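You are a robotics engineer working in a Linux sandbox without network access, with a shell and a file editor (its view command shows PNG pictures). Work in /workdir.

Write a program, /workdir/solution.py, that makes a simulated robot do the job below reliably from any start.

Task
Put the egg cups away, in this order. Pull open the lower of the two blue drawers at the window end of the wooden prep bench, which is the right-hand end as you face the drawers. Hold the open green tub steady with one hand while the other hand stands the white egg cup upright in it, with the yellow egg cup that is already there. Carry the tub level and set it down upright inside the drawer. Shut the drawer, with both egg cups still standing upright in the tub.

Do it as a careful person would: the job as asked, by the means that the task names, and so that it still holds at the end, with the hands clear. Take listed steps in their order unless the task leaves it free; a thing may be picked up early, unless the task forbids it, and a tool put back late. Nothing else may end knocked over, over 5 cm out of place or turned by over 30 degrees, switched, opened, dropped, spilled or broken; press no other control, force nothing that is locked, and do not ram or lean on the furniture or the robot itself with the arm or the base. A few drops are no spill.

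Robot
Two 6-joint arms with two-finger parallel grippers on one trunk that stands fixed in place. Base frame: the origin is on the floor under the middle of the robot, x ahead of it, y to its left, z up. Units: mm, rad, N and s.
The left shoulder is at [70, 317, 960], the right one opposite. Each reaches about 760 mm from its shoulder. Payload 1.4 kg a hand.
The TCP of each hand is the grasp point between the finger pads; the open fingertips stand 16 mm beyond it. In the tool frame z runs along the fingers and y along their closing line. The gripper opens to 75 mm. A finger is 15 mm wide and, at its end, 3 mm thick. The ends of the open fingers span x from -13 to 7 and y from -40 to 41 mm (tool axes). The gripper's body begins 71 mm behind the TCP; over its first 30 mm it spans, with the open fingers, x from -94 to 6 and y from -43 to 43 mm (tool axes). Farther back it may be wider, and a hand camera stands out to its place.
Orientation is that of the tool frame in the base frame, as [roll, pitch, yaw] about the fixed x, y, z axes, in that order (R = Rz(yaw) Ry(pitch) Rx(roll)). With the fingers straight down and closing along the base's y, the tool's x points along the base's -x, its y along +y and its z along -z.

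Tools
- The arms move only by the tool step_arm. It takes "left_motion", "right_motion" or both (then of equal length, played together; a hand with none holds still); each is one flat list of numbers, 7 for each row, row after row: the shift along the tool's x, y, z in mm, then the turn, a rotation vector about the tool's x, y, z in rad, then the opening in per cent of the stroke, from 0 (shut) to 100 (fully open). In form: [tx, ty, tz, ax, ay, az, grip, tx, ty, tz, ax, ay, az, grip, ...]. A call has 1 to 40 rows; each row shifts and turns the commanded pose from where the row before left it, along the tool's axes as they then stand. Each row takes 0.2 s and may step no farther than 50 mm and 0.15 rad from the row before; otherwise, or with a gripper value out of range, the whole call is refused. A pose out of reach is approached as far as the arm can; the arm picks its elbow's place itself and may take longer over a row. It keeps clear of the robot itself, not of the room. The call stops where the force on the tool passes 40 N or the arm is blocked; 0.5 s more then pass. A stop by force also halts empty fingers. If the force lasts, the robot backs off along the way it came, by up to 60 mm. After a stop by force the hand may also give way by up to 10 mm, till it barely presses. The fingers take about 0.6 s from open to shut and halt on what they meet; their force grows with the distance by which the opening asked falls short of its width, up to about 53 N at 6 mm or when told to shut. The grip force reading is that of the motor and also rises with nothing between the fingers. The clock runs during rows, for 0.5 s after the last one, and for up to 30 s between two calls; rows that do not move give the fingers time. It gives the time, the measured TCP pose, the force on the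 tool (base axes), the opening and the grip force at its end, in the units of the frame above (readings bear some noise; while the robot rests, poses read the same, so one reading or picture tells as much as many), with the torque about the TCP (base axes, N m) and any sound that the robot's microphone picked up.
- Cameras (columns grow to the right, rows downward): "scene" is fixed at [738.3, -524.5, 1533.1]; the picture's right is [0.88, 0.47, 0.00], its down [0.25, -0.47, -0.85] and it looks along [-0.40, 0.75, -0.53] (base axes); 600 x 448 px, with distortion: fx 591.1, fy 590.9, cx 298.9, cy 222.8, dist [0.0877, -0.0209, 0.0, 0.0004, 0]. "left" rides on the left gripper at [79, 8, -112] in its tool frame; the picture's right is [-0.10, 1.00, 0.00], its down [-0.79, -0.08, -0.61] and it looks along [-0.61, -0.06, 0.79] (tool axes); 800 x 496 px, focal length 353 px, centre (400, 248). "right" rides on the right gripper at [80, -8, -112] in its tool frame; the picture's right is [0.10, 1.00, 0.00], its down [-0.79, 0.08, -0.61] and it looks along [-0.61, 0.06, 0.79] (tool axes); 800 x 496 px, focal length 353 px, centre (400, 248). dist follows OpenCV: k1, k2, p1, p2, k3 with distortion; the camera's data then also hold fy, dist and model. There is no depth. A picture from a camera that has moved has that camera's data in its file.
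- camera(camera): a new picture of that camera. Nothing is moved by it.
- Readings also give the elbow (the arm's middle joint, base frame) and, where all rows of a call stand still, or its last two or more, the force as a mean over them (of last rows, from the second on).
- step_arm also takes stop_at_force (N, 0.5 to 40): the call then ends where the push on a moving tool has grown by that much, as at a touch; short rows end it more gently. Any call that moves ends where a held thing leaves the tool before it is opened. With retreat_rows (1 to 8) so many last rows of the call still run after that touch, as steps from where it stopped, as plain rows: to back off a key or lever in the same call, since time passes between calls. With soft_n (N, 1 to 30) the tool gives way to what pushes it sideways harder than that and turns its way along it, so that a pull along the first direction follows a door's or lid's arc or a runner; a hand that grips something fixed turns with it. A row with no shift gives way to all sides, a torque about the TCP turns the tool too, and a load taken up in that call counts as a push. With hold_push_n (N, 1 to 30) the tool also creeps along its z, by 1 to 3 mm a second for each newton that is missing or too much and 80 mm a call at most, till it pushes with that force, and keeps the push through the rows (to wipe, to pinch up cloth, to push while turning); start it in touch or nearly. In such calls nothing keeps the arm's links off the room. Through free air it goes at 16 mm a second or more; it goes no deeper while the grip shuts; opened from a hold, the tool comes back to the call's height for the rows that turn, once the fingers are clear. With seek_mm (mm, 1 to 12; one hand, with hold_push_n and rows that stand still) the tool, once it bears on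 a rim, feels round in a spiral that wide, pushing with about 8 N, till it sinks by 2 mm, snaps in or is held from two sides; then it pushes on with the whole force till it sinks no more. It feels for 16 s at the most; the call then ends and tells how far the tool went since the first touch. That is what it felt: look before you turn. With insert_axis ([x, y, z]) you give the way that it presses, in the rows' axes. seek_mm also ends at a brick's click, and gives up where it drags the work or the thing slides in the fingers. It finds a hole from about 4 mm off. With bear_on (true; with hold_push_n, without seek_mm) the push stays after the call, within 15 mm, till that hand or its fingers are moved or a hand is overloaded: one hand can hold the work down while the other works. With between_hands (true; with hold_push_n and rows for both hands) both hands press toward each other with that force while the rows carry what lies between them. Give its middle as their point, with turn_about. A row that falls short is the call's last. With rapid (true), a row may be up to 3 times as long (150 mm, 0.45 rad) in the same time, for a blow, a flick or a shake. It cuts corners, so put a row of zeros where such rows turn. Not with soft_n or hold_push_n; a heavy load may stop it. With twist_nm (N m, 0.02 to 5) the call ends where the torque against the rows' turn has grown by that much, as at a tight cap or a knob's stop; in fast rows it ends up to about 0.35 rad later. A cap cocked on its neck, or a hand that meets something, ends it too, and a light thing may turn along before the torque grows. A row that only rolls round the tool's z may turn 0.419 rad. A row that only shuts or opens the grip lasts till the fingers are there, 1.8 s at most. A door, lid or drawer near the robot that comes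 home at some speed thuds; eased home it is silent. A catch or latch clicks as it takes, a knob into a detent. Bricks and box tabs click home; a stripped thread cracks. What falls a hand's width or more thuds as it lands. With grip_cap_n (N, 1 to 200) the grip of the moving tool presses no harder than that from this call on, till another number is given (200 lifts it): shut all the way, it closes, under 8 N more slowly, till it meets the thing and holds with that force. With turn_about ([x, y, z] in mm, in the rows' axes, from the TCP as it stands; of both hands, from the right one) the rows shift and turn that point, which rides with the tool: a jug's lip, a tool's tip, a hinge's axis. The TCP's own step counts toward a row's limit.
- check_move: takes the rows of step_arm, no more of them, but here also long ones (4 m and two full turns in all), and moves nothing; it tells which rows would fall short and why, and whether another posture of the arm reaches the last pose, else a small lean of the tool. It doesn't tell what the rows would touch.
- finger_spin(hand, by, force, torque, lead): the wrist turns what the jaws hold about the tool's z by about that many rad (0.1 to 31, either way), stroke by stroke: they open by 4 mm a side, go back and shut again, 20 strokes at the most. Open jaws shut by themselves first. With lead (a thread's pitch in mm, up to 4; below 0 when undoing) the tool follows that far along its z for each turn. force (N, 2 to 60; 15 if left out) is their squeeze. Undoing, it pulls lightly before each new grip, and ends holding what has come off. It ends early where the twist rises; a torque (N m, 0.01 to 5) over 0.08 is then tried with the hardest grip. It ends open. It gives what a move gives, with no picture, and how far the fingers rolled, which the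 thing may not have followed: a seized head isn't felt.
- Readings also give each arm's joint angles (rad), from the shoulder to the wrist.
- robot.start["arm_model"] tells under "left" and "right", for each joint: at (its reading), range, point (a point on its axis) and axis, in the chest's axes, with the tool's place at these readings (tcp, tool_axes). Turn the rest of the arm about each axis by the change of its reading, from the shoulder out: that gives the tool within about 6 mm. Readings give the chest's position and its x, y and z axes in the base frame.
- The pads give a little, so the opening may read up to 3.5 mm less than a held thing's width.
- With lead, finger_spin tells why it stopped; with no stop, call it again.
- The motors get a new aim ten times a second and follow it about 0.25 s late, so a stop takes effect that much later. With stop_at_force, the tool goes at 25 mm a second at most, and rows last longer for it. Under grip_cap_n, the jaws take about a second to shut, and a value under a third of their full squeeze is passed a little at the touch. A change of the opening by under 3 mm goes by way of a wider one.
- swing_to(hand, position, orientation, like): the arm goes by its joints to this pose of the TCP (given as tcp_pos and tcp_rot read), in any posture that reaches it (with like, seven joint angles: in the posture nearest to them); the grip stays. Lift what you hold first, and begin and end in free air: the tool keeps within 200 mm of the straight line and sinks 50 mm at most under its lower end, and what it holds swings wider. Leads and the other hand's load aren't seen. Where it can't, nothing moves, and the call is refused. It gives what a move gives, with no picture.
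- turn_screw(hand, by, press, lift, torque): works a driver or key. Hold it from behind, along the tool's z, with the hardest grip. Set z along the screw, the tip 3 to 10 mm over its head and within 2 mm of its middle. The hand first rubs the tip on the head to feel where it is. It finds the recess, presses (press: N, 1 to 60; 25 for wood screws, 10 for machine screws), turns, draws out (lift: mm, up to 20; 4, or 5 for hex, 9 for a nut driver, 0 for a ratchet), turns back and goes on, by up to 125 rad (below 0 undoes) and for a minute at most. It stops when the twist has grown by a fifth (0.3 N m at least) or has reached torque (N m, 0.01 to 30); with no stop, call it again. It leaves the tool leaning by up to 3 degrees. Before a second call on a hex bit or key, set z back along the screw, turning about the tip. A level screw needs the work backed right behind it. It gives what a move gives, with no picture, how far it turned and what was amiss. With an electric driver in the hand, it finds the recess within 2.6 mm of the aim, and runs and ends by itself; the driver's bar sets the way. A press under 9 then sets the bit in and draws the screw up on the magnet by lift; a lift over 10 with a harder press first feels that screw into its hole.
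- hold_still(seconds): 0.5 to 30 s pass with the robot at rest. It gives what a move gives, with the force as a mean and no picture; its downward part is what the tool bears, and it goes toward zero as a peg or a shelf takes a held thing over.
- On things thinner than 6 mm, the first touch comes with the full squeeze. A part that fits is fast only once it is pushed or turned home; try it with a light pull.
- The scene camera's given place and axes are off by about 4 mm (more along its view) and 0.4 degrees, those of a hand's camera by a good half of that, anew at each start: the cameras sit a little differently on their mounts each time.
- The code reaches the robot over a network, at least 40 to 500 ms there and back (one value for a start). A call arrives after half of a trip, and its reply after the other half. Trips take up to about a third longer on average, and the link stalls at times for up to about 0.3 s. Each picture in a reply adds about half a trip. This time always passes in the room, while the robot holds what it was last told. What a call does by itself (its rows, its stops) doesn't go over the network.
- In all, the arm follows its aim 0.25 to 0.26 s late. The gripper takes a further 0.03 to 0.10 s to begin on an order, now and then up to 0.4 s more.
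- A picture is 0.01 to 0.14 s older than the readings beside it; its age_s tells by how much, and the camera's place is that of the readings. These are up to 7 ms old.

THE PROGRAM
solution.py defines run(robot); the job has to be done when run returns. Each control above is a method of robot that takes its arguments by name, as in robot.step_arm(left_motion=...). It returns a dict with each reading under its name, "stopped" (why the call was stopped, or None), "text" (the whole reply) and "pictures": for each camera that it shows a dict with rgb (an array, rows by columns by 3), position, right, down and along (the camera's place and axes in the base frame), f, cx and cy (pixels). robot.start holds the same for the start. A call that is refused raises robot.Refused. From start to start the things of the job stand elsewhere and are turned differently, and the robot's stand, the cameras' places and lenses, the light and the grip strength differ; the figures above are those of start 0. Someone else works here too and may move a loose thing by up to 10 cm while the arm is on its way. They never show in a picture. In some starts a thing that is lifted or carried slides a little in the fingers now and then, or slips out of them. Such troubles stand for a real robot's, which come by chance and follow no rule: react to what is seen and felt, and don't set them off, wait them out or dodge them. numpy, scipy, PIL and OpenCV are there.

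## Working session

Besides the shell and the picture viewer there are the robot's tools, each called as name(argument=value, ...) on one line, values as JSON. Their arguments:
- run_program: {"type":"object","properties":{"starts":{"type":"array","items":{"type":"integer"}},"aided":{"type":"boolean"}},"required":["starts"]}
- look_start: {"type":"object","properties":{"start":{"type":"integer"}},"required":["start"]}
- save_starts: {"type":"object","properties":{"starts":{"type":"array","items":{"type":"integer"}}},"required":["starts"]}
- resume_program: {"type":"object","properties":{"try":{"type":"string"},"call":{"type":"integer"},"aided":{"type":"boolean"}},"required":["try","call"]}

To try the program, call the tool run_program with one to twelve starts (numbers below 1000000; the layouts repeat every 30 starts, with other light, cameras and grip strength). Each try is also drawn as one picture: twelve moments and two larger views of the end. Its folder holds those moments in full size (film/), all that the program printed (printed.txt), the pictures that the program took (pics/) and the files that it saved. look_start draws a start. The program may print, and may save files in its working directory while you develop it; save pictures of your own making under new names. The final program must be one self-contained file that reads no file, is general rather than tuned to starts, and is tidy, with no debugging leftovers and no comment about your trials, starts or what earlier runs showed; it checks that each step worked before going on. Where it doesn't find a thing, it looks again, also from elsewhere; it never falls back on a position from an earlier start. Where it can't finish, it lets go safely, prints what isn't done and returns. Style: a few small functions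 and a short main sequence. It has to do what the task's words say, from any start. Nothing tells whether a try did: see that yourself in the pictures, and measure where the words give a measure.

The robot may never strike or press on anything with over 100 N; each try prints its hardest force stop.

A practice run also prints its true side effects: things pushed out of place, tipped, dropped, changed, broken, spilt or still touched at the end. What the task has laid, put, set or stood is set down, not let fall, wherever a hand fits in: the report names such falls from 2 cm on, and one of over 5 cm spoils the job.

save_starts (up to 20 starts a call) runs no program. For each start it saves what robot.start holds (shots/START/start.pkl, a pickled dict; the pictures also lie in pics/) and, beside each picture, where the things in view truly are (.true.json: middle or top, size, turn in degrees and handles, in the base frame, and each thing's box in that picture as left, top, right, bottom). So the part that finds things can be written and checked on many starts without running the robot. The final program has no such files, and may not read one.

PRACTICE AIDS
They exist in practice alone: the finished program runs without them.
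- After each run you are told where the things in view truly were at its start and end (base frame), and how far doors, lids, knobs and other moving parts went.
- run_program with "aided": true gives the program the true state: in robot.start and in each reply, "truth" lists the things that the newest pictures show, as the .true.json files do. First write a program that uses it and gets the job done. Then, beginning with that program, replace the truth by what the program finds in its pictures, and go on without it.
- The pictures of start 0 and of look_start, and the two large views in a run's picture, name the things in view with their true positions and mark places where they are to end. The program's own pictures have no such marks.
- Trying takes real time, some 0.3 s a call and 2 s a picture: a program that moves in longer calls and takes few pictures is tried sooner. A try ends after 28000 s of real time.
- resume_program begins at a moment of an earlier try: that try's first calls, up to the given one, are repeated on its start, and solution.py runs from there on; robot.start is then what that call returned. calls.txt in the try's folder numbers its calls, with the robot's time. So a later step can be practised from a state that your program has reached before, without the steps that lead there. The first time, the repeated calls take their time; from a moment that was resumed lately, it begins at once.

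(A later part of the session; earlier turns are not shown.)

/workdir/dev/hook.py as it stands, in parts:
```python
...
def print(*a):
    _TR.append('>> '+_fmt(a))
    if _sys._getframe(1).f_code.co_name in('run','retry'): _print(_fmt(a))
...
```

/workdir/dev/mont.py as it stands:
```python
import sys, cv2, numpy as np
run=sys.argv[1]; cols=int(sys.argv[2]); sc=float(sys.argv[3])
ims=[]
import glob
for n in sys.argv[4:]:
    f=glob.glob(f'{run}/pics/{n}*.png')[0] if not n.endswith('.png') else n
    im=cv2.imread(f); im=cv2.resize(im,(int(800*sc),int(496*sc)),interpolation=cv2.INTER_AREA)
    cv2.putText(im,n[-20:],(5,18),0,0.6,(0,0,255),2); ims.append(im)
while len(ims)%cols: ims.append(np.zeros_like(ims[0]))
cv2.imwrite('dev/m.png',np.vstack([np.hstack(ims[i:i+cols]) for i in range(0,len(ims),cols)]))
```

View /workdir/dev/m.png

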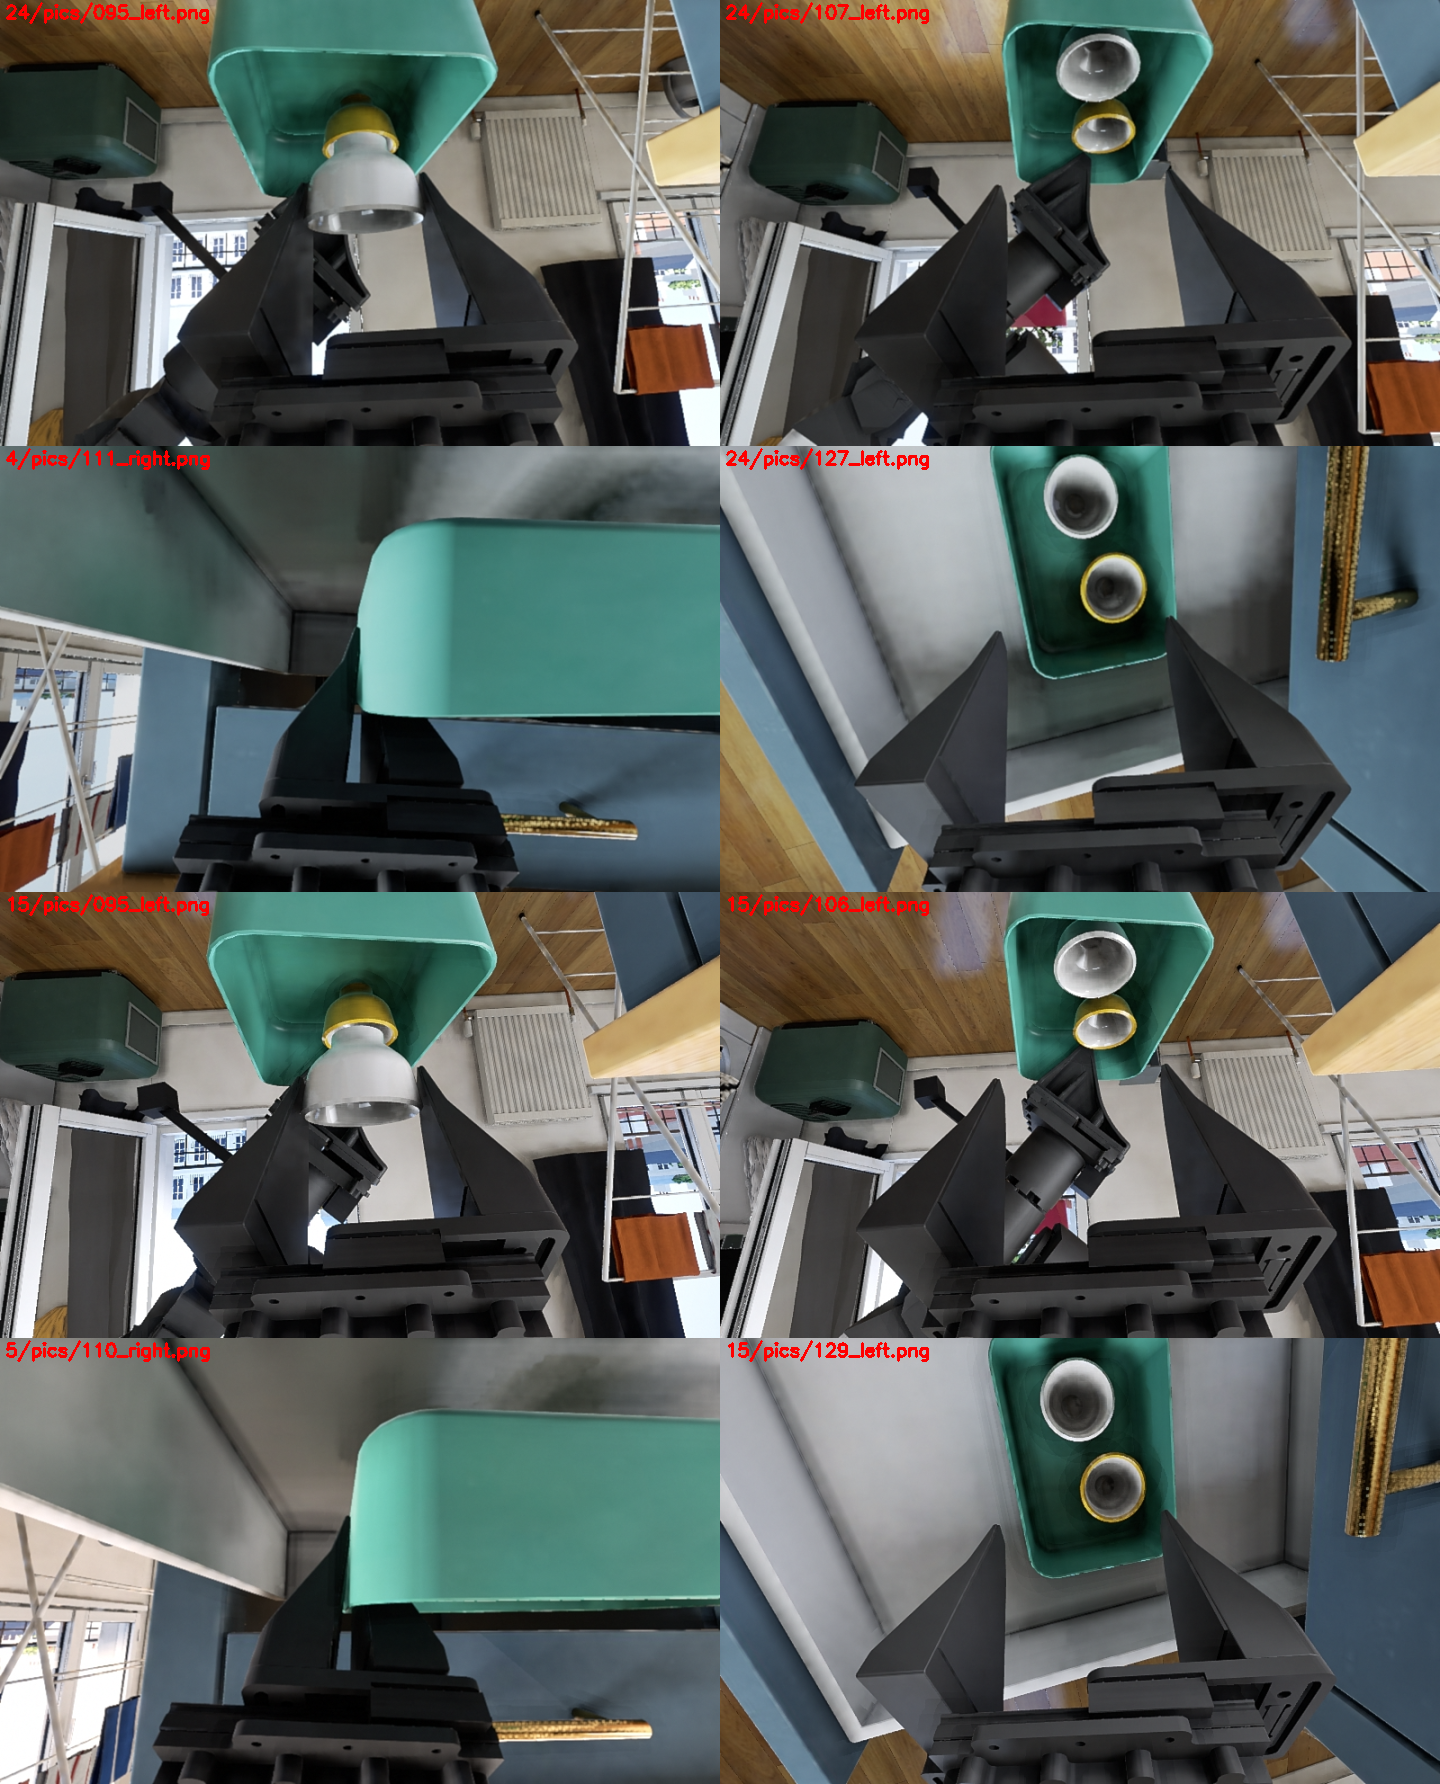

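run_program(starts=[2023,2035,2036,2037,2038,2039])

```text
start 2023: the program ran to its end; ended at 295 s after 120 calls; force stops 0; side effects: pod tub was dropped, not set down; picture: runs/049_start2023/film.png
truly, at the start (base frame, mm): fourth lower bench drawer from the left middle [610.0, 538.0, 619.0], slid to 0.0 (shut 0.0, open 405.0); egg cup middle [486.0, 626.0, 898.0], turned 172.0 degrees; laundry pod tub middle [495.0, 453.0, 907.0], turned 135.0 degrees; pod tub top [495.0, 453.0, 884.0], turned 135.0 degrees; egg cup middle [523.0, 445.0, 902.0], turned 135.0 degrees; third upper bench drawer from the left middle [304.0, 845.0, 754.0], slid to 0.0 (shut 0.0, open 405.0); egg middle [486.0, 793.0, 913.0], turned -39.0 degrees; egg middle [536.0, 744.0, 913.0], turned -37.0 degrees; third lower bench drawer from the left middle [303.0, 845.0, 619.0], slid to -0.0 (shut 0.0, open 405.0)
truly, at the end (base frame, mm): fourth lower bench drawer from the left middle [610.0, 538.0, 619.0], slid to -0.0 (shut 0.0, open 405.0)
truly, parts that move: fourth lower bench drawer from the left slides from 0 (shut) to 405 (open) mm: 0 at the start, 0 to 347.8 on the way, -0 at the end; third upper bench drawer from the left slides from 0 (shut) to 405 (open) mm: 0 at the start, 0 to 0 on the way, 0 at the end; third lower bench drawer from the left slides from 0 (shut) to 405 (open) mm: -0 at the start, -0 to -0 on the way, -0 at the end; fourth upper bench drawer from the left slides from 0 (shut) to 405 (open) mm: 0 at the start, 0 to 0 on the way, 0 at the end

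start 2035: the program ran to its end; ended at 297 s after 118 calls; force stops 0; side effects: none; picture: runs/049_start2035/film.png
truly, at the start (base frame, mm): fourth lower bench drawer from the left middle [762.0, -101.0, 619.0], slid to 0.0 (shut 0.0, open 405.0); egg cup middle [679.0, 231.0, 898.0], turned 24.0 degrees; laundry pod tub middle [620.0, -80.0, 907.0], turned 90.0 degrees; pod tub top [620.0, -80.0, 884.0], turned 90.0 degrees; egg cup middle [635.0, -105.0, 902.0], turned 90.0 degrees; third upper bench drawer from the left middle [763.0, 333.0, 754.0], slid to 0.0 (shut 0.0, open 405.0); fourth upper bench drawer from the left middle [763.0, -101.0, 754.0], slid to 0.0 (shut 0.0, open 405.0)
truly, at the end (base frame, mm): fourth lower bench drawer from the left middle [762.0, -101.0, 619.0], slid to 0.3 (shut 0.0, open 405.0); egg cup middle [807.0, -72.0, 620.0], turned -50.0 degrees; laundry pod tub middle [808.0, -115.0, 625.0], turned 88.0 degrees
truly, parts that move: fourth lower bench drawer from the left slides from 0 (shut) to 405 (open) mm: 0 at the start, 0 to 334.7 on the way, 0.3 at the end; third upper bench drawer from the left slides from 0 (shut) to 405 (open) mm: 0 at the start, 0 to 0 on the way, 0 at the end; fourth upper bench drawer from the left slides from 0 (shut) to 405 (open) mm: 0 at the start, 0 to 0 on the way, 0 at the end
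Trying again: the white egg cup is not where it was

start 2036: the program ran to its end; ended at 325 s after 131 calls; force stops 0; side effects: none; picture: runs/049_start2036/film.png
truly, at the start (base frame, mm): fourth lower bench drawer from the left middle [646.0, 503.0, 619.0], slid to 0.0 (shut 0.0, open 405.0); egg cup middle [476.0, 616.0, 898.0], turned 88.0 degrees; laundry pod tub middle [530.0, 417.0, 907.0], turned 135.0 degrees; pod tub top [530.0, 417.0, 884.0], turned 135.0 degrees; third upper bench drawer from the left middle [339.0, 810.0, 754.0], slid to 0.0 (shut 0.0, open 405.0); orange half middle [448.0, 884.0, 911.0], turned 135.0 degrees; third lower bench drawer from the left middle [339.0, 810.0, 619.0], slid to -0.0 (shut 0.0, open 405.0); egg middle [522.0, 758.0, 913.0], turned -39.0 degrees; orange half middle [380.0, 952.0, 911.0], turned 135.0 degrees; juice glass middle [282.0, 1019.0, 928.0], turned 135.0 degrees; egg middle [571.0, 708.0, 913.0], turned -37.0 degrees; small board middle [438.0, 948.0, 887.0], turned 135.0 degrees; egg middle [560.0, 797.0, 913.0], turned -30.0 degrees; egg tray middle [587.0, 771.0, 888.0], turned 135.0 degrees; orange half middle [502.0, 943.0, 911.0], turned 135.0 degrees; egg middle [610.0, 748.0, 913.0], turned -41.0 degrees
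truly, at the end (base frame, mm): fourth lower bench drawer from the left middle [646.0, 503.0, 619.0], slid to 0.0 (shut 0.0, open 405.0)
truly, parts that move: fourth lower bench drawer from the left slides from 0 (shut) to 405 (open) mm: 0 at the start, 0 to 396.3 on the way, 0 at the end; third upper bench drawer from the left slides from 0 (shut) to 405 (open) mm: 0 at the start, 0 to 0 on the way, 0 at the end; third lower bench drawer from the left slides from 0 (shut) to 405 (open) mm: -0 at the start, -0 to -0 on the way, -0 at the end; fourth upper bench drawer from the left slides from 0 (shut) to 405 (open) mm: 0 at the start, 0 to 0 on the way, 0 at the end
Trying again: the white egg cup is not where it was

start 2037: the program ran to its end; ended at 268 s after 107 calls; force stops 0; side effects: none; picture: runs/049_start2037/film.png
truly, at the start (base frame, mm): fourth lower bench drawer from the left middle [712.0, -101.0, 619.0], slid to 0.0 (shut 0.0, open 405.0); egg cup middle [545.0, 137.0, 898.0], turned 119.0 degrees; laundry pod tub middle [570.0, -80.0, 907.0], turned 90.0 degrees; pod tub top [570.0, -80.0, 884.0], turned 90.0 degrees; egg cup middle [585.0, -105.0, 902.0], turned 90.0 degrees; third upper bench drawer from the left middle [713.0, 333.0, 754.0], slid to 0.0 (shut 0.0, open 405.0); fourth upper bench drawer from the left middle [713.0, -101.0, 754.0], slid to 0.0 (shut 0.0, open 405.0); third lower bench drawer from the left middle [712.0, 333.0, 619.0], slid to -0.0 (shut 0.0, open 405.0); egg middle [805.0, 167.0, 913.0], turned -84.0 degrees
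truly, at the end (base frame, mm): fourth lower bench drawer from the left middle [712.0, -101.0, 619.0], slid to 0.0 (shut 0.0, open 405.0); egg cup middle [734.0, -74.0, 620.0], turned 55.0 degrees; laundry pod tub middle [739.0, -119.0, 625.0], turned 90.0 degrees
truly, parts that move: fourth lower bench drawer from the left slides from 0 (shut) to 405 (open) mm: 0 at the start, 0 to 306.1 on the way, 0 at the end; third upper bench drawer from the left slides from 0 (shut) to 405 (open) mm: 0 at the start, 0 to 0 on the way, 0 at the end; fourth upper bench drawer from the left slides from 0 (shut) to 405 (open) mm: 0 at the start, 0 to 0 on the way, 0 at the end; third lower bench drawer from the left slides from 0 (shut) to 405 (open) mm: -0 at the start, -0 to -0 on the way, -0 at the end

start 2038: the program ran to its end; ended at 270 s after 115 calls; force stops 0; side effects: none; picture: runs/049_start2038/film.png
truly, at the start (base frame, mm): fourth lower bench drawer from the left middle [762.0, -151.0, 619.0], slid to 0.0 (shut 0.0, open 405.0); egg cup middle [638.0, 166.0, 898.0], turned -170.0 degrees; laundry pod tub middle [620.0, -130.0, 907.0], turned 90.0 degrees; pod tub top [620.0, -130.0, 884.0], turned 90.0 degrees; egg cup middle [635.0, -155.0, 902.0], turned 90.0 degrees; third upper bench drawer from the left middle [763.0, 283.0, 754.0], slid to 0.0 (shut 0.0, open 405.0); fourth upper bench drawer from the left middle [763.0, -151.0, 754.0], slid to 0.0 (shut 0.0, open 405.0)
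truly, at the end (base frame, mm): fourth lower bench drawer from the left middle [762.0, -151.0, 619.0], slid to -0.0 (shut 0.0, open 405.0); egg cup middle [801.0, -120.0, 620.0], turned 118.0 degrees; laundry pod tub middle [803.0, -163.0, 625.0], turned 86.0 degrees
truly, parts that move: fourth lower bench drawer from the left slides from 0 (shut) to 405 (open) mm: 0 at the start, 0 to 333.4 on the way, -0 at the end; third upper bench drawer from the left slides from 0 (shut) to 405 (open) mm: 0 at the start, 0 to 0 on the way, 0 at the end; fourth upper bench drawer from the left slides from 0 (shut) to 405 (open) mm: 0 at the start, 0 to 0 on the way, 0 at the end

start 2039: the program ran to its end; ended at 260 s after 109 calls; force stops 0; side effects: none; picture: runs/049_start2039/film.png
truly, at the start (base frame, mm): fourth lower bench drawer from the left middle [812.0, -151.0, 619.0], slid to 0.0 (shut 0.0, open 405.0); egg cup middle [648.0, 78.0, 898.0], turned 73.0 degrees; laundry pod tub middle [670.0, -130.0, 907.0], turned 90.0 degrees; pod tub top [670.0, -130.0, 884.0], turned 90.0 degrees; egg cup middle [685.0, -155.0, 902.0], turned 90.0 degrees; third upper bench drawer from the left middle [813.0, 283.0, 754.0], slid to 0.0 (shut 0.0, open 405.0)
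truly, at the end (base frame, mm): fourth lower bench drawer from the left middle [812.0, -151.0, 619.0], slid to 0.3 (shut 0.0, open 405.0); egg cup middle [866.0, -135.0, 620.0], turned 24.0 degrees; laundry pod tub middle [872.0, -174.0, 625.0], turned 90.0 degrees
truly, parts that move: fourth lower bench drawer from the left slides from 0 (shut) to 405 (open) mm: 0 at the start, 0 to 357.1 on the way, 0.3 at the end; third upper bench drawer from the left slides from 0 (shut) to 405 (open) mm: 0 at the start, 0 to 0 on the way, 0 at the end; fourth upper bench drawer from the left slides from 0 (shut) to 405 (open) mm: 0 at the start, 0 to 0 on the way, 0 at the end
```

View /workdir/runs/049_start2023/film.png

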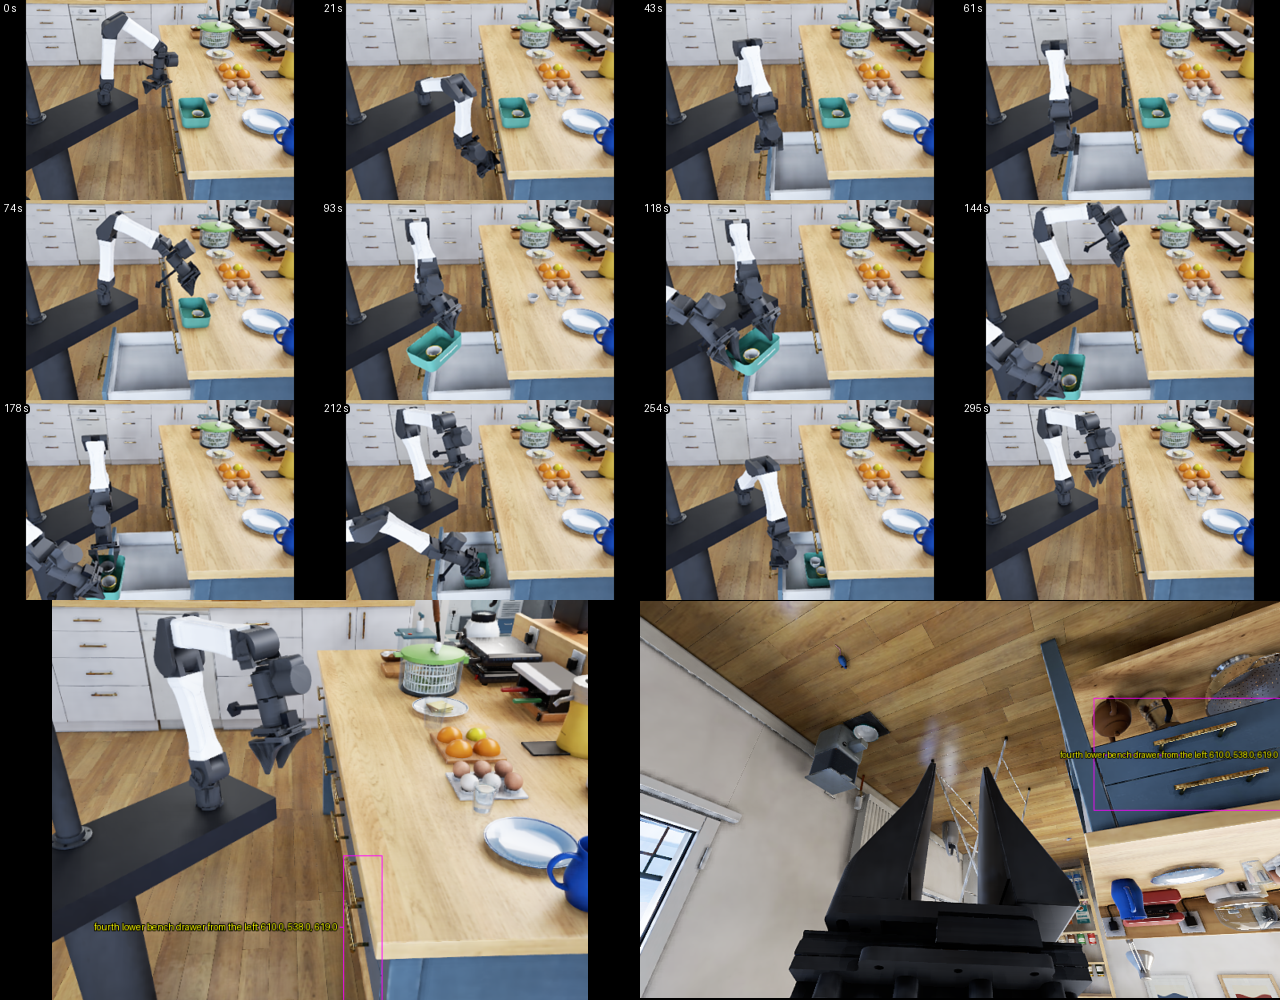

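```bash
cd /workdir; ls runs/049_start2023/pics/*.png | xargs -n1 basename | tr '\n' ' '; echo; sed -n 28,105p runs/049_start2023/calls.txt | tr '\n' ';'; python dev/mont.py runs/049_start2023 3 0.7 $(ls runs/049_start2023/pics/*.png | tail -18)
```

```text
000_left.png 000_right.png 000_scene.png 004_left.png 005_right.png 008_left.png 010_left.png 023_left.png 037_scene.png 039_left.png 043_left.png 050_left.png 054_left.png 057_right.png 062_right.png 066_right.png 077_right.png 079_left.png 082_left.png 084_left.png 088_left.png 095_left.png 107_left.png 111_right.png 124_left.png 128_left.png 139_left.png 150_left.png 
28 70.7 s step_arm;29 70.9 s camera;30 74.3 s step_arm;31 75.3 s step_arm;32 75.5 s camera;33 79.5 s step_arm;34 81.1 s step_arm;35 83.0 s step_arm;36 85.0 s step_arm;37 85.1 s camera;38 92.5 s step_arm;39 93.6 s step_arm;40 93.8 s camera;41 98.2 s step_arm;42 98.3 s camera;43 103.8 s step_arm;44 104.8 s step_arm;45 108.5 s step_arm;46 108.7 s camera;47 112.1 s step_arm;48 113.1 s step_arm;49 113.3 s camera;50 117.2 s step_arm;51 118.3 s step_arm;52 120.0 s step_arm;53 121.6 s step_arm;54 124.9 s step_arm;55 128.0 s step_arm;56 133.1 s step_arm;57 133.2 s camera;58 137.5 s step_arm;59 137.6 s camera;60 143.9 s step_arm;61 144.0 s camera;62 148.1 s step_arm;63 148.2 s camera;64 150.5 s step_arm;65 151.6 s step_arm;66 151.7 s camera;67 154.8 s step_arm;68 156.7 s step_arm;69 159.1 s step_arm;70 167.8 s step_arm;71 168.7 s step_arm;72 168.8 s camera;73 172.6 s step_arm;74 174.5 s step_arm;75 176.3 s step_arm;76 178.2 s step_arm;77 180.1 s step_arm;78 181.9 s step_arm;79 183.9 s step_arm;80 186.6 s step_arm;81 188.7 s step_arm;82 188.8 s camera;83 193.7 s step_arm;84 200.4 s step_arm;85 200.5 s camera;86 203.2 s step_arm;87 205.2 s step_arm;88 207.1 s step_arm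;89 209.0 s step_arm;90 211.6 s step_arm;91 214.3 s step_arm;92 216.5 s step_arm;93 222.8 s step_arm;94 225.9 s step_arm;95 228.6 s step_arm;96 228.7 s camera;97 238.3 s step_arm;98 242.1 s step_arm;99 242.2 s camera;100 245.1 s step_arm;101 247.4 s step_arm;102 249.3 s step_arm;103 253.8 s step_arm;104 256.0 s step_arm;105 257.8 s step_arm;
```

View /workdir/dev/m.png

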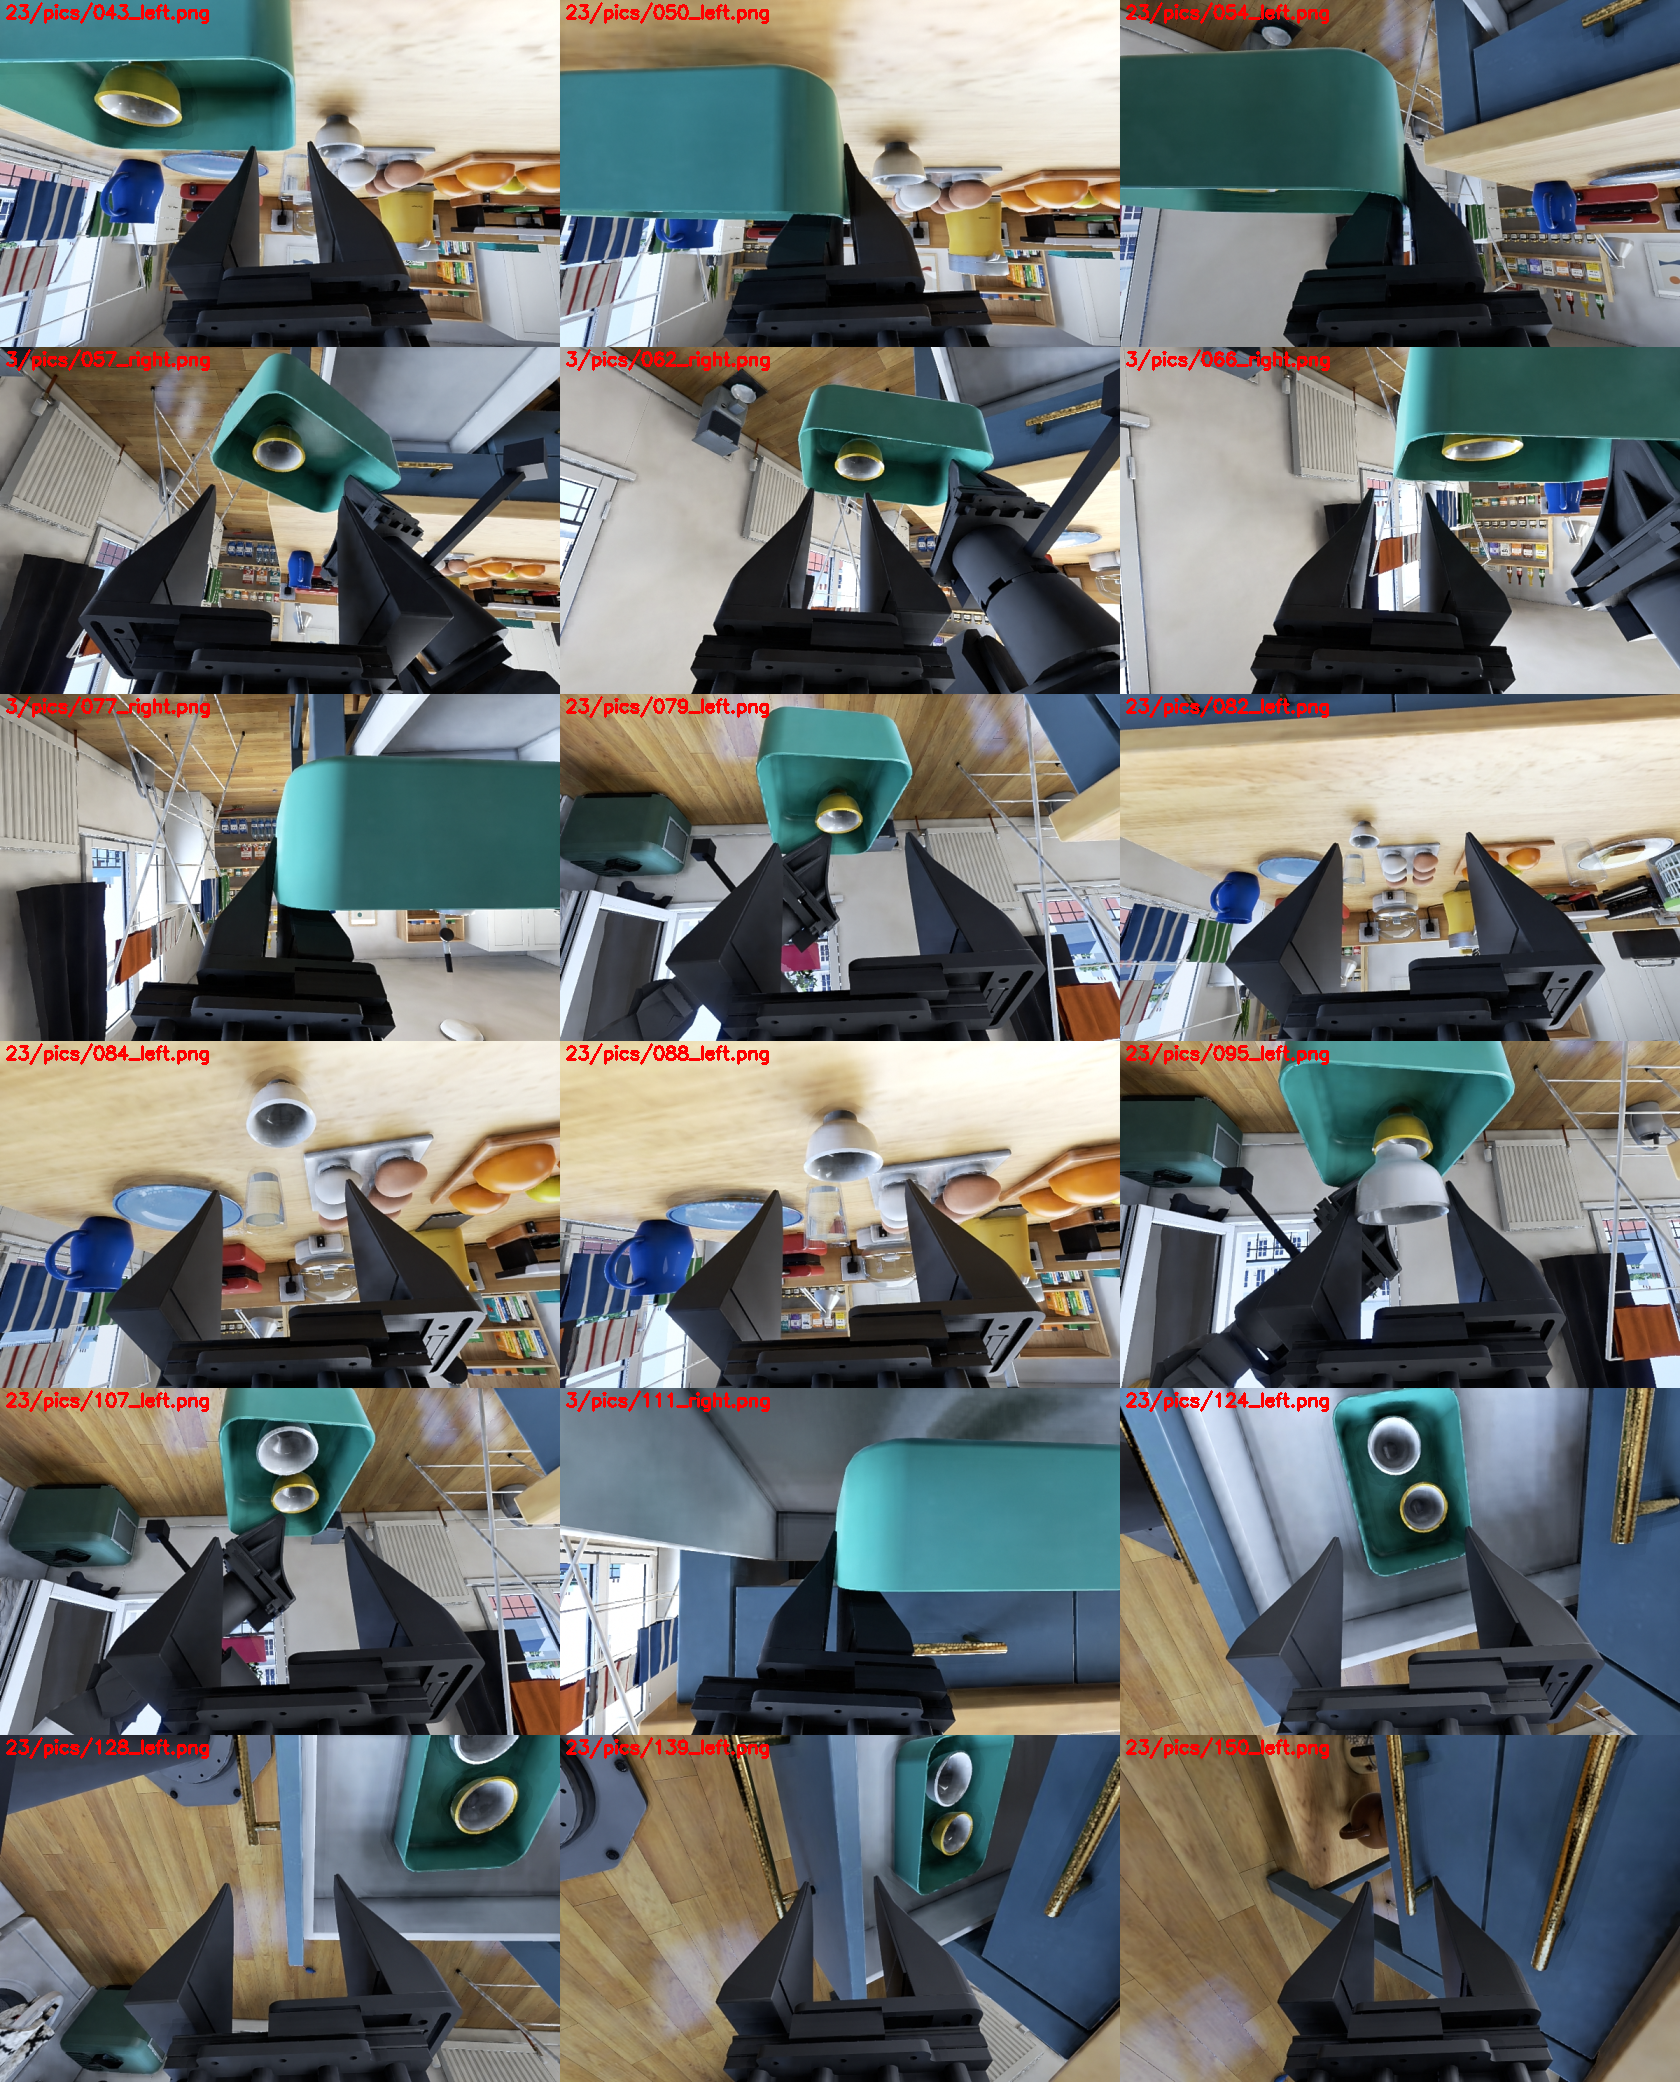

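View /workdir/runs/049_start2023/film/09_212s.png

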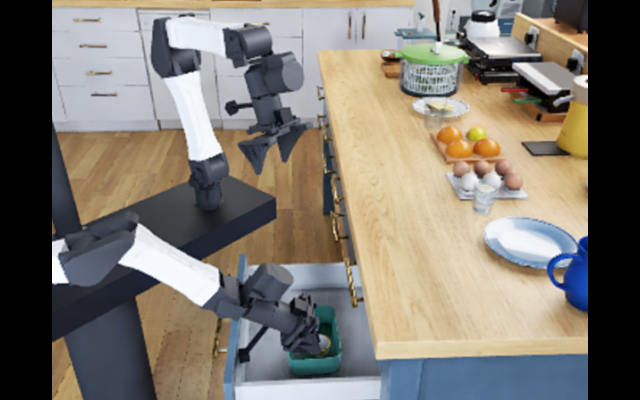

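```bash
cd /workdir; cp solution.py final_v047.py; cat dev/mk.sh; ls dev src; cat src/*dev* 2>/dev/null | head -120; cat dev/sum.py
```

```text
#!/bin/sh
cd /workdir; cat src/a_core.py src/b_vision.py src/c_steps.py > solution.py
[ "$1" = final ] || cat dev/hook.py >> solution.py
python -c "import ast;ast.parse(open('solution.py').read())"
dev:
base0.py
c_steps_013.py
c_steps_016.py
data.py
dist.py
e1.py
e2.py
e3.py
ed.py
final_041.py
h133.py
h97.py
h97b.py
hd.py
hook.py
hr.py
hs.py
ht.py
hv.py
kin.py
last_solution.py
lastpics.py
lastpics2.py
lay.py
logm.py
m.png
mk.sh
mkh.py
mont.py
mont0.png
mont1.png
mont2.png
mont3.png
o0.png
o1.png
o2.png
o3.png
o4.png
o5.png
o6.png
o7.png
o8.png
refit.py
src_019
src_032
src_043
src_v1
sum.py
t1.py
t2.py
t3.py
t4.py
tab.py
tr.sh
v0.py
ys.pkl
z1.py
z10.py
z11.py
z12.py
z2.py
z20.py
z21.py
z22.py
z23.py
z24.py
z25.py
z26.py
z3.py
z30.py
z31.py
z32.py
z33.py
z34.py
z35.py
z36.py
z37.py
z38.py
z39.py
z4.py
z40.py
z41.py
z42.py
z43.py
z44.py
z45.py
z5.py
z50.py
z51.pkl
z51.py
z52.py
z53.py
z54.py
z55.py
z56.py
z6.py
z7.py
z8.py
z9.py

src:
a_core.py
b_vision.py
c_steps.py
import sys,glob,re
# compact summary of runs
for d in sorted(glob.glob('/workdir/runs/'+sys.argv[1])):
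    try: T=open(d+'/trace.txt').read().split('\n')
    except FileNotFoundError: continue
    o=[]; ev=[]
    for l in T:
        if (m:=re.match(r"\s+fit (\w+)_model q (\S+)",l)) and m[1] in("bench","panel") and float(m[2])>.7: pass
        elif m: o.append(m[1][0]+('y' if 'in_tub' in m[1] else '')+m[2][2:].replace('00','++') if m[2][0]=='1' else m[1][0]+('y' if 'in_tub' in m[1] else '')+m[2][2:])
        elif l.startswith('>> pulled'): o.append('P'+l.split()[2].split('.')[0])
        elif l.startswith('>> like'): o.append('L'+l.split()[-1][:3])
        elif l.startswith('>> pitch'): o.append('p'+l.split()[2])
        elif l.startswith('>> cups'): o.append(re.sub(r'\s+',' ',re.sub(r'\.\d*','',' '.join(re.findall(r'\[[^]]*\]',l)))).replace('[ ','[').replace(' ]',']'))
        elif l.startswith('>> front'): o.append('F%+.0f'%(float(l.split()[3])-float(l.split()[2])))
        elif l.startswith('>> down'): o.append('D%+.0f'%float(l.rstrip(']').split()[-1]))
        elif l.startswith('>> slid'): o.append('S'+l.split()[2].split('.')[0])
        elif l.startswith('>> handle'): o.append('H'+l.split()[3])
        elif l.startswith('>> spare'): o.append('p'+l.split()[3][:2])
        elif l.startswith(('>> Try','>> Not','>> Stop')): o.append('<<'+l[3:]+'>>')
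        n=l.split()[0] if l.strip() else ''
        if 'leant' in l: ev.append(n+' '+re.search(r'the (\w+ \w+) leant on something, up to (\d+)',l).expand(r'\1 leant \2'))
        if 'out of reach' in l and '(row' in l: ev.append(n+' short:'+l.split()[3].split('<')[-2 if '<' in l.split()[3] else 0]+':'+re.search(r'\(row \d+: ([^;]*)',l)[1][-22:])
        if 'stopped in' in l and 'as was asked' not in l: ev.append(n+' STOP '+l.split()[3])
        if m:=re.search(r'heard: (\w+)',l):
            ev.append(n+' '+m[1])
    tl=[max(map(int,re.findall(r'lau\[[^]]*\] t(\d+)',l))) for l in T if 'lau[' in l]; tc=[max(map(int,re.findall(r'egg\[[^]]*\] t(\d+)',l))) for l in T if 'egg[' in l]
    print(d.split('/')[-1],' '.join(o),'| tilt',max(tl,default=-1),max(tc,default=-1),'|','; '.join(ev[:8]))
```

```bash
cd /workdir; cat dev/hook.py; sh dev/mk.sh; diff <(head -919 solution.py) final_v047.py && echo same
```

```text
# ---- development wrapper
import pickle as _pk, sys as _sys, builtins as _b
_LOG=[]; _run=run; _TR=[]; _print=_b.print; _fit=fit
np.set_printoptions(precision=1,suppress=True,linewidth=200)
def _fmt(a): return ' '.join('%.2f'%x if isinstance(x,(float,np.floating)) else _fmt(x) if isinstance(x,list) else str(x) for x in a)
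def print(*a):
    _TR.append('>> '+_fmt(a))
    if _sys._getframe(1).f_code.co_name in('run','retry'): _print(_fmt(a))
def fit(view,model,guess,spread,grain,*a,**k):
    r=_fit(view,model,guess,spread,grain,*a,**k); name=getattr(model,'__name__','?')
    _LOG[-1][3].setdefault('fits',[]).append((name,guess,list(spread),grain,r,apply(r[0],model(apply(inv(r[0]),view.eye))[:,0])))
    _TR.append('   fit %s q %.2f seen %s head %.1f lean %.1f d %s'%(name,r[2],r[0][:3,3],heading_of(r[0]),lean_of(r[0]),(r[0]-guess)[:3,3]))
    return r
def lean_of(pose): return np.degrees(np.arccos(np.clip(pose[2, 2], -1, 1)))
def _wrap(owner,name,say):
    f=owner[name] if isinstance(owner,dict) else getattr(owner,name)
    def g(*a,**k):
        before=getattr(a[0],'pulled',None); r=f(*a,**k); print(*say(r,before,*a)); return r
    if isinstance(owner,dict): owner[name]=g
    else: setattr(owner,name,g)
_wrap(globals(),'follow_tub',lambda r,b,*a:('slid',r))
_wrap(globals(),'see_cup',lambda r,b,*a:('like',float(r[2])))
_wrap(globals(),'cups_in',lambda r,b,v,t,*a:('cups',[[(inv(t)@c)[:3,3],float(m)] for c,m in r[:2]]))
_wrap(Drawer,'measure',lambda r,b,d:('front',float(b),d.pulled))
_wrap(Drawer,'slide',lambda r,b,d,*a:('pulled',float(d.pulled)))
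class _Spy:
    def __init__(s,r): s.r=r; s.start=r.start; s.Refused=r.Refused; s.last=r.start; s.truth=r.start.get('truth'); s.n=0
    def __getattr__(s,name):
        f=getattr(s.r,name)
        def g(**kw):
            fr=_sys._getframe(1); st=[]
            while fr and fr.f_code.co_name!='run': st+=[fr.f_code.co_name]*(fr.f_code.co_name not in('g','<genexpr>')); fr=fr.f_back
            r=f(**kw); s.truth=r.get('truth',s.truth); s.n+=1
            arm=_sys._getframe(1).f_locals.get('self')
            if name=='camera':
                corr=arm.pose@inv(arm.reading) if isinstance(arm,Arm) else np.eye(4)
                _LOG.append(('%d:%s'%(len(_LOG),'<'.join(st[1:3])),kw['camera'],r['pictures'][kw['camera']],dict(truth=s.truth,corr=corr,last={k:v for k,v in s.last.items() if k not in('pictures','left','right','scene','truth')})))
                tr=' '.join('%s%s t%s y%s'%(t['name'][:3],[round(c) for c in t['centre']],t.get('tilt'),t.get('yaw')) for t in r.get('truth') or [] if t['name'] in('egg cup','laundry pod tub'))
                _TR.append('  #%d [pic %d %s] %s'%(s.n,len(_LOG)-1,kw['camera'],tr))
            elif name!='check_move':
                s.last=r; h='left' if 'left_motion' in kw else 'right'; lag=''
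                if isinstance(arm,Arm): lag=str(np.round(np.array(r[h+'_tcp_pos'])-arm.command[:3,3],1))
                extra=[l for l in r['text'].split('\n') if not l.startswith(('left_','right_','clock','chest','left joints','right joints'))]
                _TR.append(_fmt(['  #%d %.1f %s %s'%(s.n,r['clock'],h[0],'<'.join([x for x in st[1:] if x not in('move',)][:3])),np.array(r[h+'_tcp_pos']).round().astype(int),'lag',lag,'w',str(r[h+'_gripper_width']),r['stopped'] or '',*extra]))
            return r
        return g
def run(robot):
    try: _run(_Spy(robot))
    finally:
        for x in _LOG:
            x[2]['rgb']=cv2.imencode('.png',x[2]['rgb'])[1]
        _pk.dump(_LOG,open('log.pkl','wb')); open('trace.txt','w').write('\n'.join(_TR)+'\n')
same
```

```bash
cd /workdir; cat > dev/probe.py <<'EOF'
def run(robot):
    s = robot.start
    print({k: v for k, v in s.items() if k.startswith("right")})
    print(s["text"][:1500])
    print([t for t in s.get("truth", []) if "tub" in str(t)])
    r = robot.camera(camera="scene")
    for t in r.get("truth", []):
        if "tub" in str(t) or "egg cup" in str(t):
            print(t)
EOF
cp dev/probe.py solution.py
```

```text
(no output)
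```

resume_program(try="049_start2023", call=86, aided=true)

```text
start 2023: the program ran to its end; ended at 202 s after 1 calls; force stops 0; side effects: pod tub is still touched; table drawer8 is still touched; picture: runs/050_start2023/film.png
truly, at the start (base frame, mm): fourth lower bench drawer from the left middle [610.0, 538.0, 619.0], slid to 0.0 (shut 0.0, open 405.0); egg cup middle [486.0, 626.0, 898.0], turned 172.0 degrees; laundry pod tub middle [495.0, 453.0, 907.0], turned 135.0 degrees; pod tub top [495.0, 453.0, 884.0], turned 135.0 degrees; egg cup middle [523.0, 445.0, 902.0], turned 135.0 degrees; third upper bench drawer from the left middle [304.0, 845.0, 754.0], slid to 0.0 (shut 0.0, open 405.0); egg middle [486.0, 793.0, 913.0], turned -39.0 degrees; egg middle [536.0, 744.0, 913.0], turned -37.0 degrees; third lower bench drawer from the left middle [303.0, 845.0, 619.0], slid to -0.0 (shut 0.0, open 405.0)
truly, at the end (base frame, mm): fourth lower bench drawer from the left middle [373.0, 301.0, 619.0], slid to 335.1 (shut 0.0, open 405.0); laundry pod tub middle [398.0, 285.0, 666.0], turned 137.0 degrees; egg cup middle [427.0, 279.0, 661.0], turned 137.0 degrees; fourth upper bench drawer from the left middle [611.0, 538.0, 754.0], slid to 0.0 (shut 0.0, open 405.0)
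truly, parts that move: fourth lower bench drawer from the left slides from 0 (shut) to 405 (open) mm: 0 at the start, 0 to 347.6 on the way, 335.1 at the end; third upper bench drawer from the left slides from 0 (shut) to 405 (open) mm: 0 at the start, 0 to 0 on the way, 0 at the end; third lower bench drawer from the left slides from 0 (shut) to 405 (open) mm: -0 at the start, -0 to -0 on the way, -0 at the end; fourth upper bench drawer from the left slides from 0 (shut) to 405 (open) mm: 0 at the start, 0 to 0 on the way, 0 at the end
{'right_tcp_pos': [451.5, 239.1, 693.6], 'right_tcp_rot': [2.958, 0.951, -2.48], 'right_wrist_force': [-5.6, -8.3, 17.3], 'right_wrist_torque': [-2.22, 1.66, 0.16], 'right_gripper_width': 2.2, 'right_grasp_force': 50.9, 'right_joint angles': [0.944, 1.412, 0.0, 0.963, -0.195, 1.618, 0.162], 'right_elbow': [225.1, -73.7, 1001.0], "right joints allow a turn about the tool's z of": [1.745, -2.269]}
clock: 201.4
left_tcp_pos: [284.1, 310.3, 1049.3]
left_tcp_rot: [3.102, 0.379, 3.141]
left_wrist_force: [-0.1, -0.7, -1.6]
left_wrist_torque: [0.02, -0.03, 0.04]
left_gripper_width: 74.7
left_grasp_force: 0.0
left_joint angles: [-0.017, -0.323, 0.0, 1.819, 1.267, 1.604, -0.016]
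left_elbow: [-5.0, 299.4, 1209.4]
right_tcp_pos: [451.5, 239.1, 693.6]
right_tcp_rot: [2.958, 0.951, -2.48]
right_wrist_force: [-5.6, -8.3, 17.3]
right_wrist_torque: [-2.22, 1.66, 0.16]
right_gripper_width: 2.2
right_grasp_force: 50.9
right_joint angles: [0.944, 1.412, 0.0, 0.963, -0.195, 1.618, 0.162]
right_elbow: [225.1, -73.7, 1001.0]
right joints allow a turn about the tool's z of: [1.745, -2.269]
chest position: [-0.4, -0.2, 960.0]
chest axes: [[1.0, 0.0, 0.0002], [0.0, 1.0, 0.0001], [-0.0002, -0.0001, 1.0]]
[{'name': 'laundry pod tub', 'centre': [398.0, 285.0, 666.0], 'size': [170.0, 120.0, 55.0], 'yaw': 137.0, 'tilt': 1, 'foot_top_z': [637.0, 695.0]}, {'name': 'pod tub', 'top': [398.0, 285.0, 643.0], 'size': [156.0, 106.0], 'yaw': 137.0}]
{'name': 'laundry pod tub', 'centre': [398.0, 285.0, 666.0], 'size': [170.0, 120.0, 55.0], 'yaw': 137.0, 'tilt': 1, 'foot_top_z': [637.0, 695.0]}
{'name': 'egg cup', 'centre': [427.0, 279.0, 661.0], 'size': [54.0, 51.0, 37.0], 'yaw': 137.0, 'tilt': 1, 'foot_top_z': [642.0, 680.0]}
```

resume_program(try="049_start2023", call=87, aided=true)

```text
start 2023: the program ran to its end; ended at 204 s after 1 calls; force stops 0; side effects: pod tub is still touched; table drawer8 is still touched; picture: runs/051_start2023/film.png
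truly, at the start (base frame, mm): fourth lower bench drawer from the left middle [610.0, 538.0, 619.0], slid to 0.0 (shut 0.0, open 405.0); egg cup middle [486.0, 626.0, 898.0], turned 172.0 degrees; laundry pod tub middle [495.0, 453.0, 907.0], turned 135.0 degrees; pod tub top [495.0, 453.0, 884.0], turned 135.0 degrees; egg cup middle [523.0, 445.0, 902.0], turned 135.0 degrees; third upper bench drawer from the left middle [304.0, 845.0, 754.0], slid to 0.0 (shut 0.0, open 405.0); egg middle [486.0, 793.0, 913.0], turned -39.0 degrees; egg middle [536.0, 744.0, 913.0], turned -37.0 degrees; third lower bench drawer from the left middle [303.0, 845.0, 619.0], slid to -0.0 (shut 0.0, open 405.0)
truly, at the end (base frame, mm): fourth lower bench drawer from the left middle [381.0, 309.0, 619.0], slid to 324.7 (shut 0.0, open 405.0); egg cup middle [374.0, 318.0, 668.0], turned 105.0 degrees; laundry pod tub middle [406.0, 292.0, 673.0], turned 137.0 degrees; pod tub top [406.0, 294.0, 649.0], turned 137.0 degrees; fourth lower bench drawer from the left top [420.0, 348.0, 598.0], turned -45.0 degrees; egg cup middle [435.0, 286.0, 668.0], turned 137.0 degrees; fourth upper bench drawer from the left middle [611.0, 538.0, 754.0], slid to 0.0 (shut 0.0, open 405.0)
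truly, parts that move: fourth lower bench drawer from the left slides from 0 (shut) to 405 (open) mm: 0 at the start, 0 to 335.1 on the way, 324.7 at the end; third upper bench drawer from the left slides from 0 (shut) to 405 (open) mm: 0 at the start, 0 to 0 on the way, 0 at the end; third lower bench drawer from the left slides from 0 (shut) to 405 (open) mm: -0 at the start, -0 to -0 on the way, -0 at the end; fourth upper bench drawer from the left slides from 0 (shut) to 405 (open) mm: 0 at the start, 0 to 0 on the way, 0 at the end
{'right_tcp_pos': [456.9, 246.5, 697.9], 'right_tcp_rot': [2.93, 0.984, -2.501], 'right_wrist_force': [-4.9, -8.5, 25.1], 'right_wrist_torque': [-3.36, 2.71, 0.32], 'right_gripper_width': 2.2, 'right_grasp_force': 50.9, 'right_joint angles': [0.942, 1.435, 0.0, 0.923, -0.215, 1.614, 0.166], 'right_elbow': [225.1, -72.7, 995.0], "right joints allow a turn about the tool's z of": [1.745, -2.269]}
clock: 203.4
left_tcp_pos: [284.1, 310.3, 1049.5]
left_tcp_rot: [3.102, 0.379, 3.141]
left_wrist_force: [-0.1, -0.7, -1.5]
left_wrist_torque: [0.02, -0.03, 0.04]
left_gripper_width: 74.7
left_grasp_force: 0.0
left_joint angles: [-0.019, -0.323, 0.0, 1.817, 1.267, 1.604, -0.016]
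left_elbow: [-5.0, 299.4, 1209.4]
right_tcp_pos: [456.9, 246.5, 697.9]
right_tcp_rot: [2.93, 0.984, -2.501]
right_wrist_force: [-4.9, -8.5, 25.1]
right_wrist_torque: [-3.36, 2.71, 0.32]
right_gripper_width: 2.2
right_grasp_force: 50.9
right_joint angles: [0.942, 1.435, 0.0, 0.923, -0.215, 1.614, 0.166]
right_elbow: [225.1, -72.7, 995.0]
right joints allow a turn about the tool's z of: [1.745, -2.269]
chest position: [-0.5, -0.3, 960.0]
chest axes: [[1.0, 0.0, 0.0003], [0.0, 1.0, 0.0002], [-0.0003, -0.0002, 1.0]]
[{'name': 'laundry pod tub', 'centre': [406.0, 292.0, 673.0], 'size': [170.0, 120.0, 55.0], 'yaw': 137.0, 'tilt': 3, 'foot_top_z': [640.0, 705.0]}, {'name': 'pod tub', 'top': [406.0, 294.0, 649.0], 'size': [156.0, 106.0], 'yaw': 137.0}]
{'name': 'egg cup', 'centre': [374.0, 318.0, 668.0], 'size': [54.0, 51.0, 37.0], 'yaw': 105.0, 'tilt': 3, 'foot_top_z': [648.0, 689.0]}
{'name': 'laundry pod tub', 'centre': [406.0, 292.0, 673.0], 'size': [170.0, 120.0, 55.0], 'yaw': 137.0, 'tilt': 3, 'foot_top_z': [640.0, 705.0]}
{'name': 'pod tub', 'top': [406.0, 294.0, 649.0], 'size': [156.0, 106.0], 'yaw': 137.0}
{'name': 'egg cup', 'centre': [435.0, 286.0, 668.0], 'size': [54.0, 51.0, 37.0], 'yaw': 137.0, 'tilt': 3, 'foot_top_z': [648.0, 688.0]}
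```

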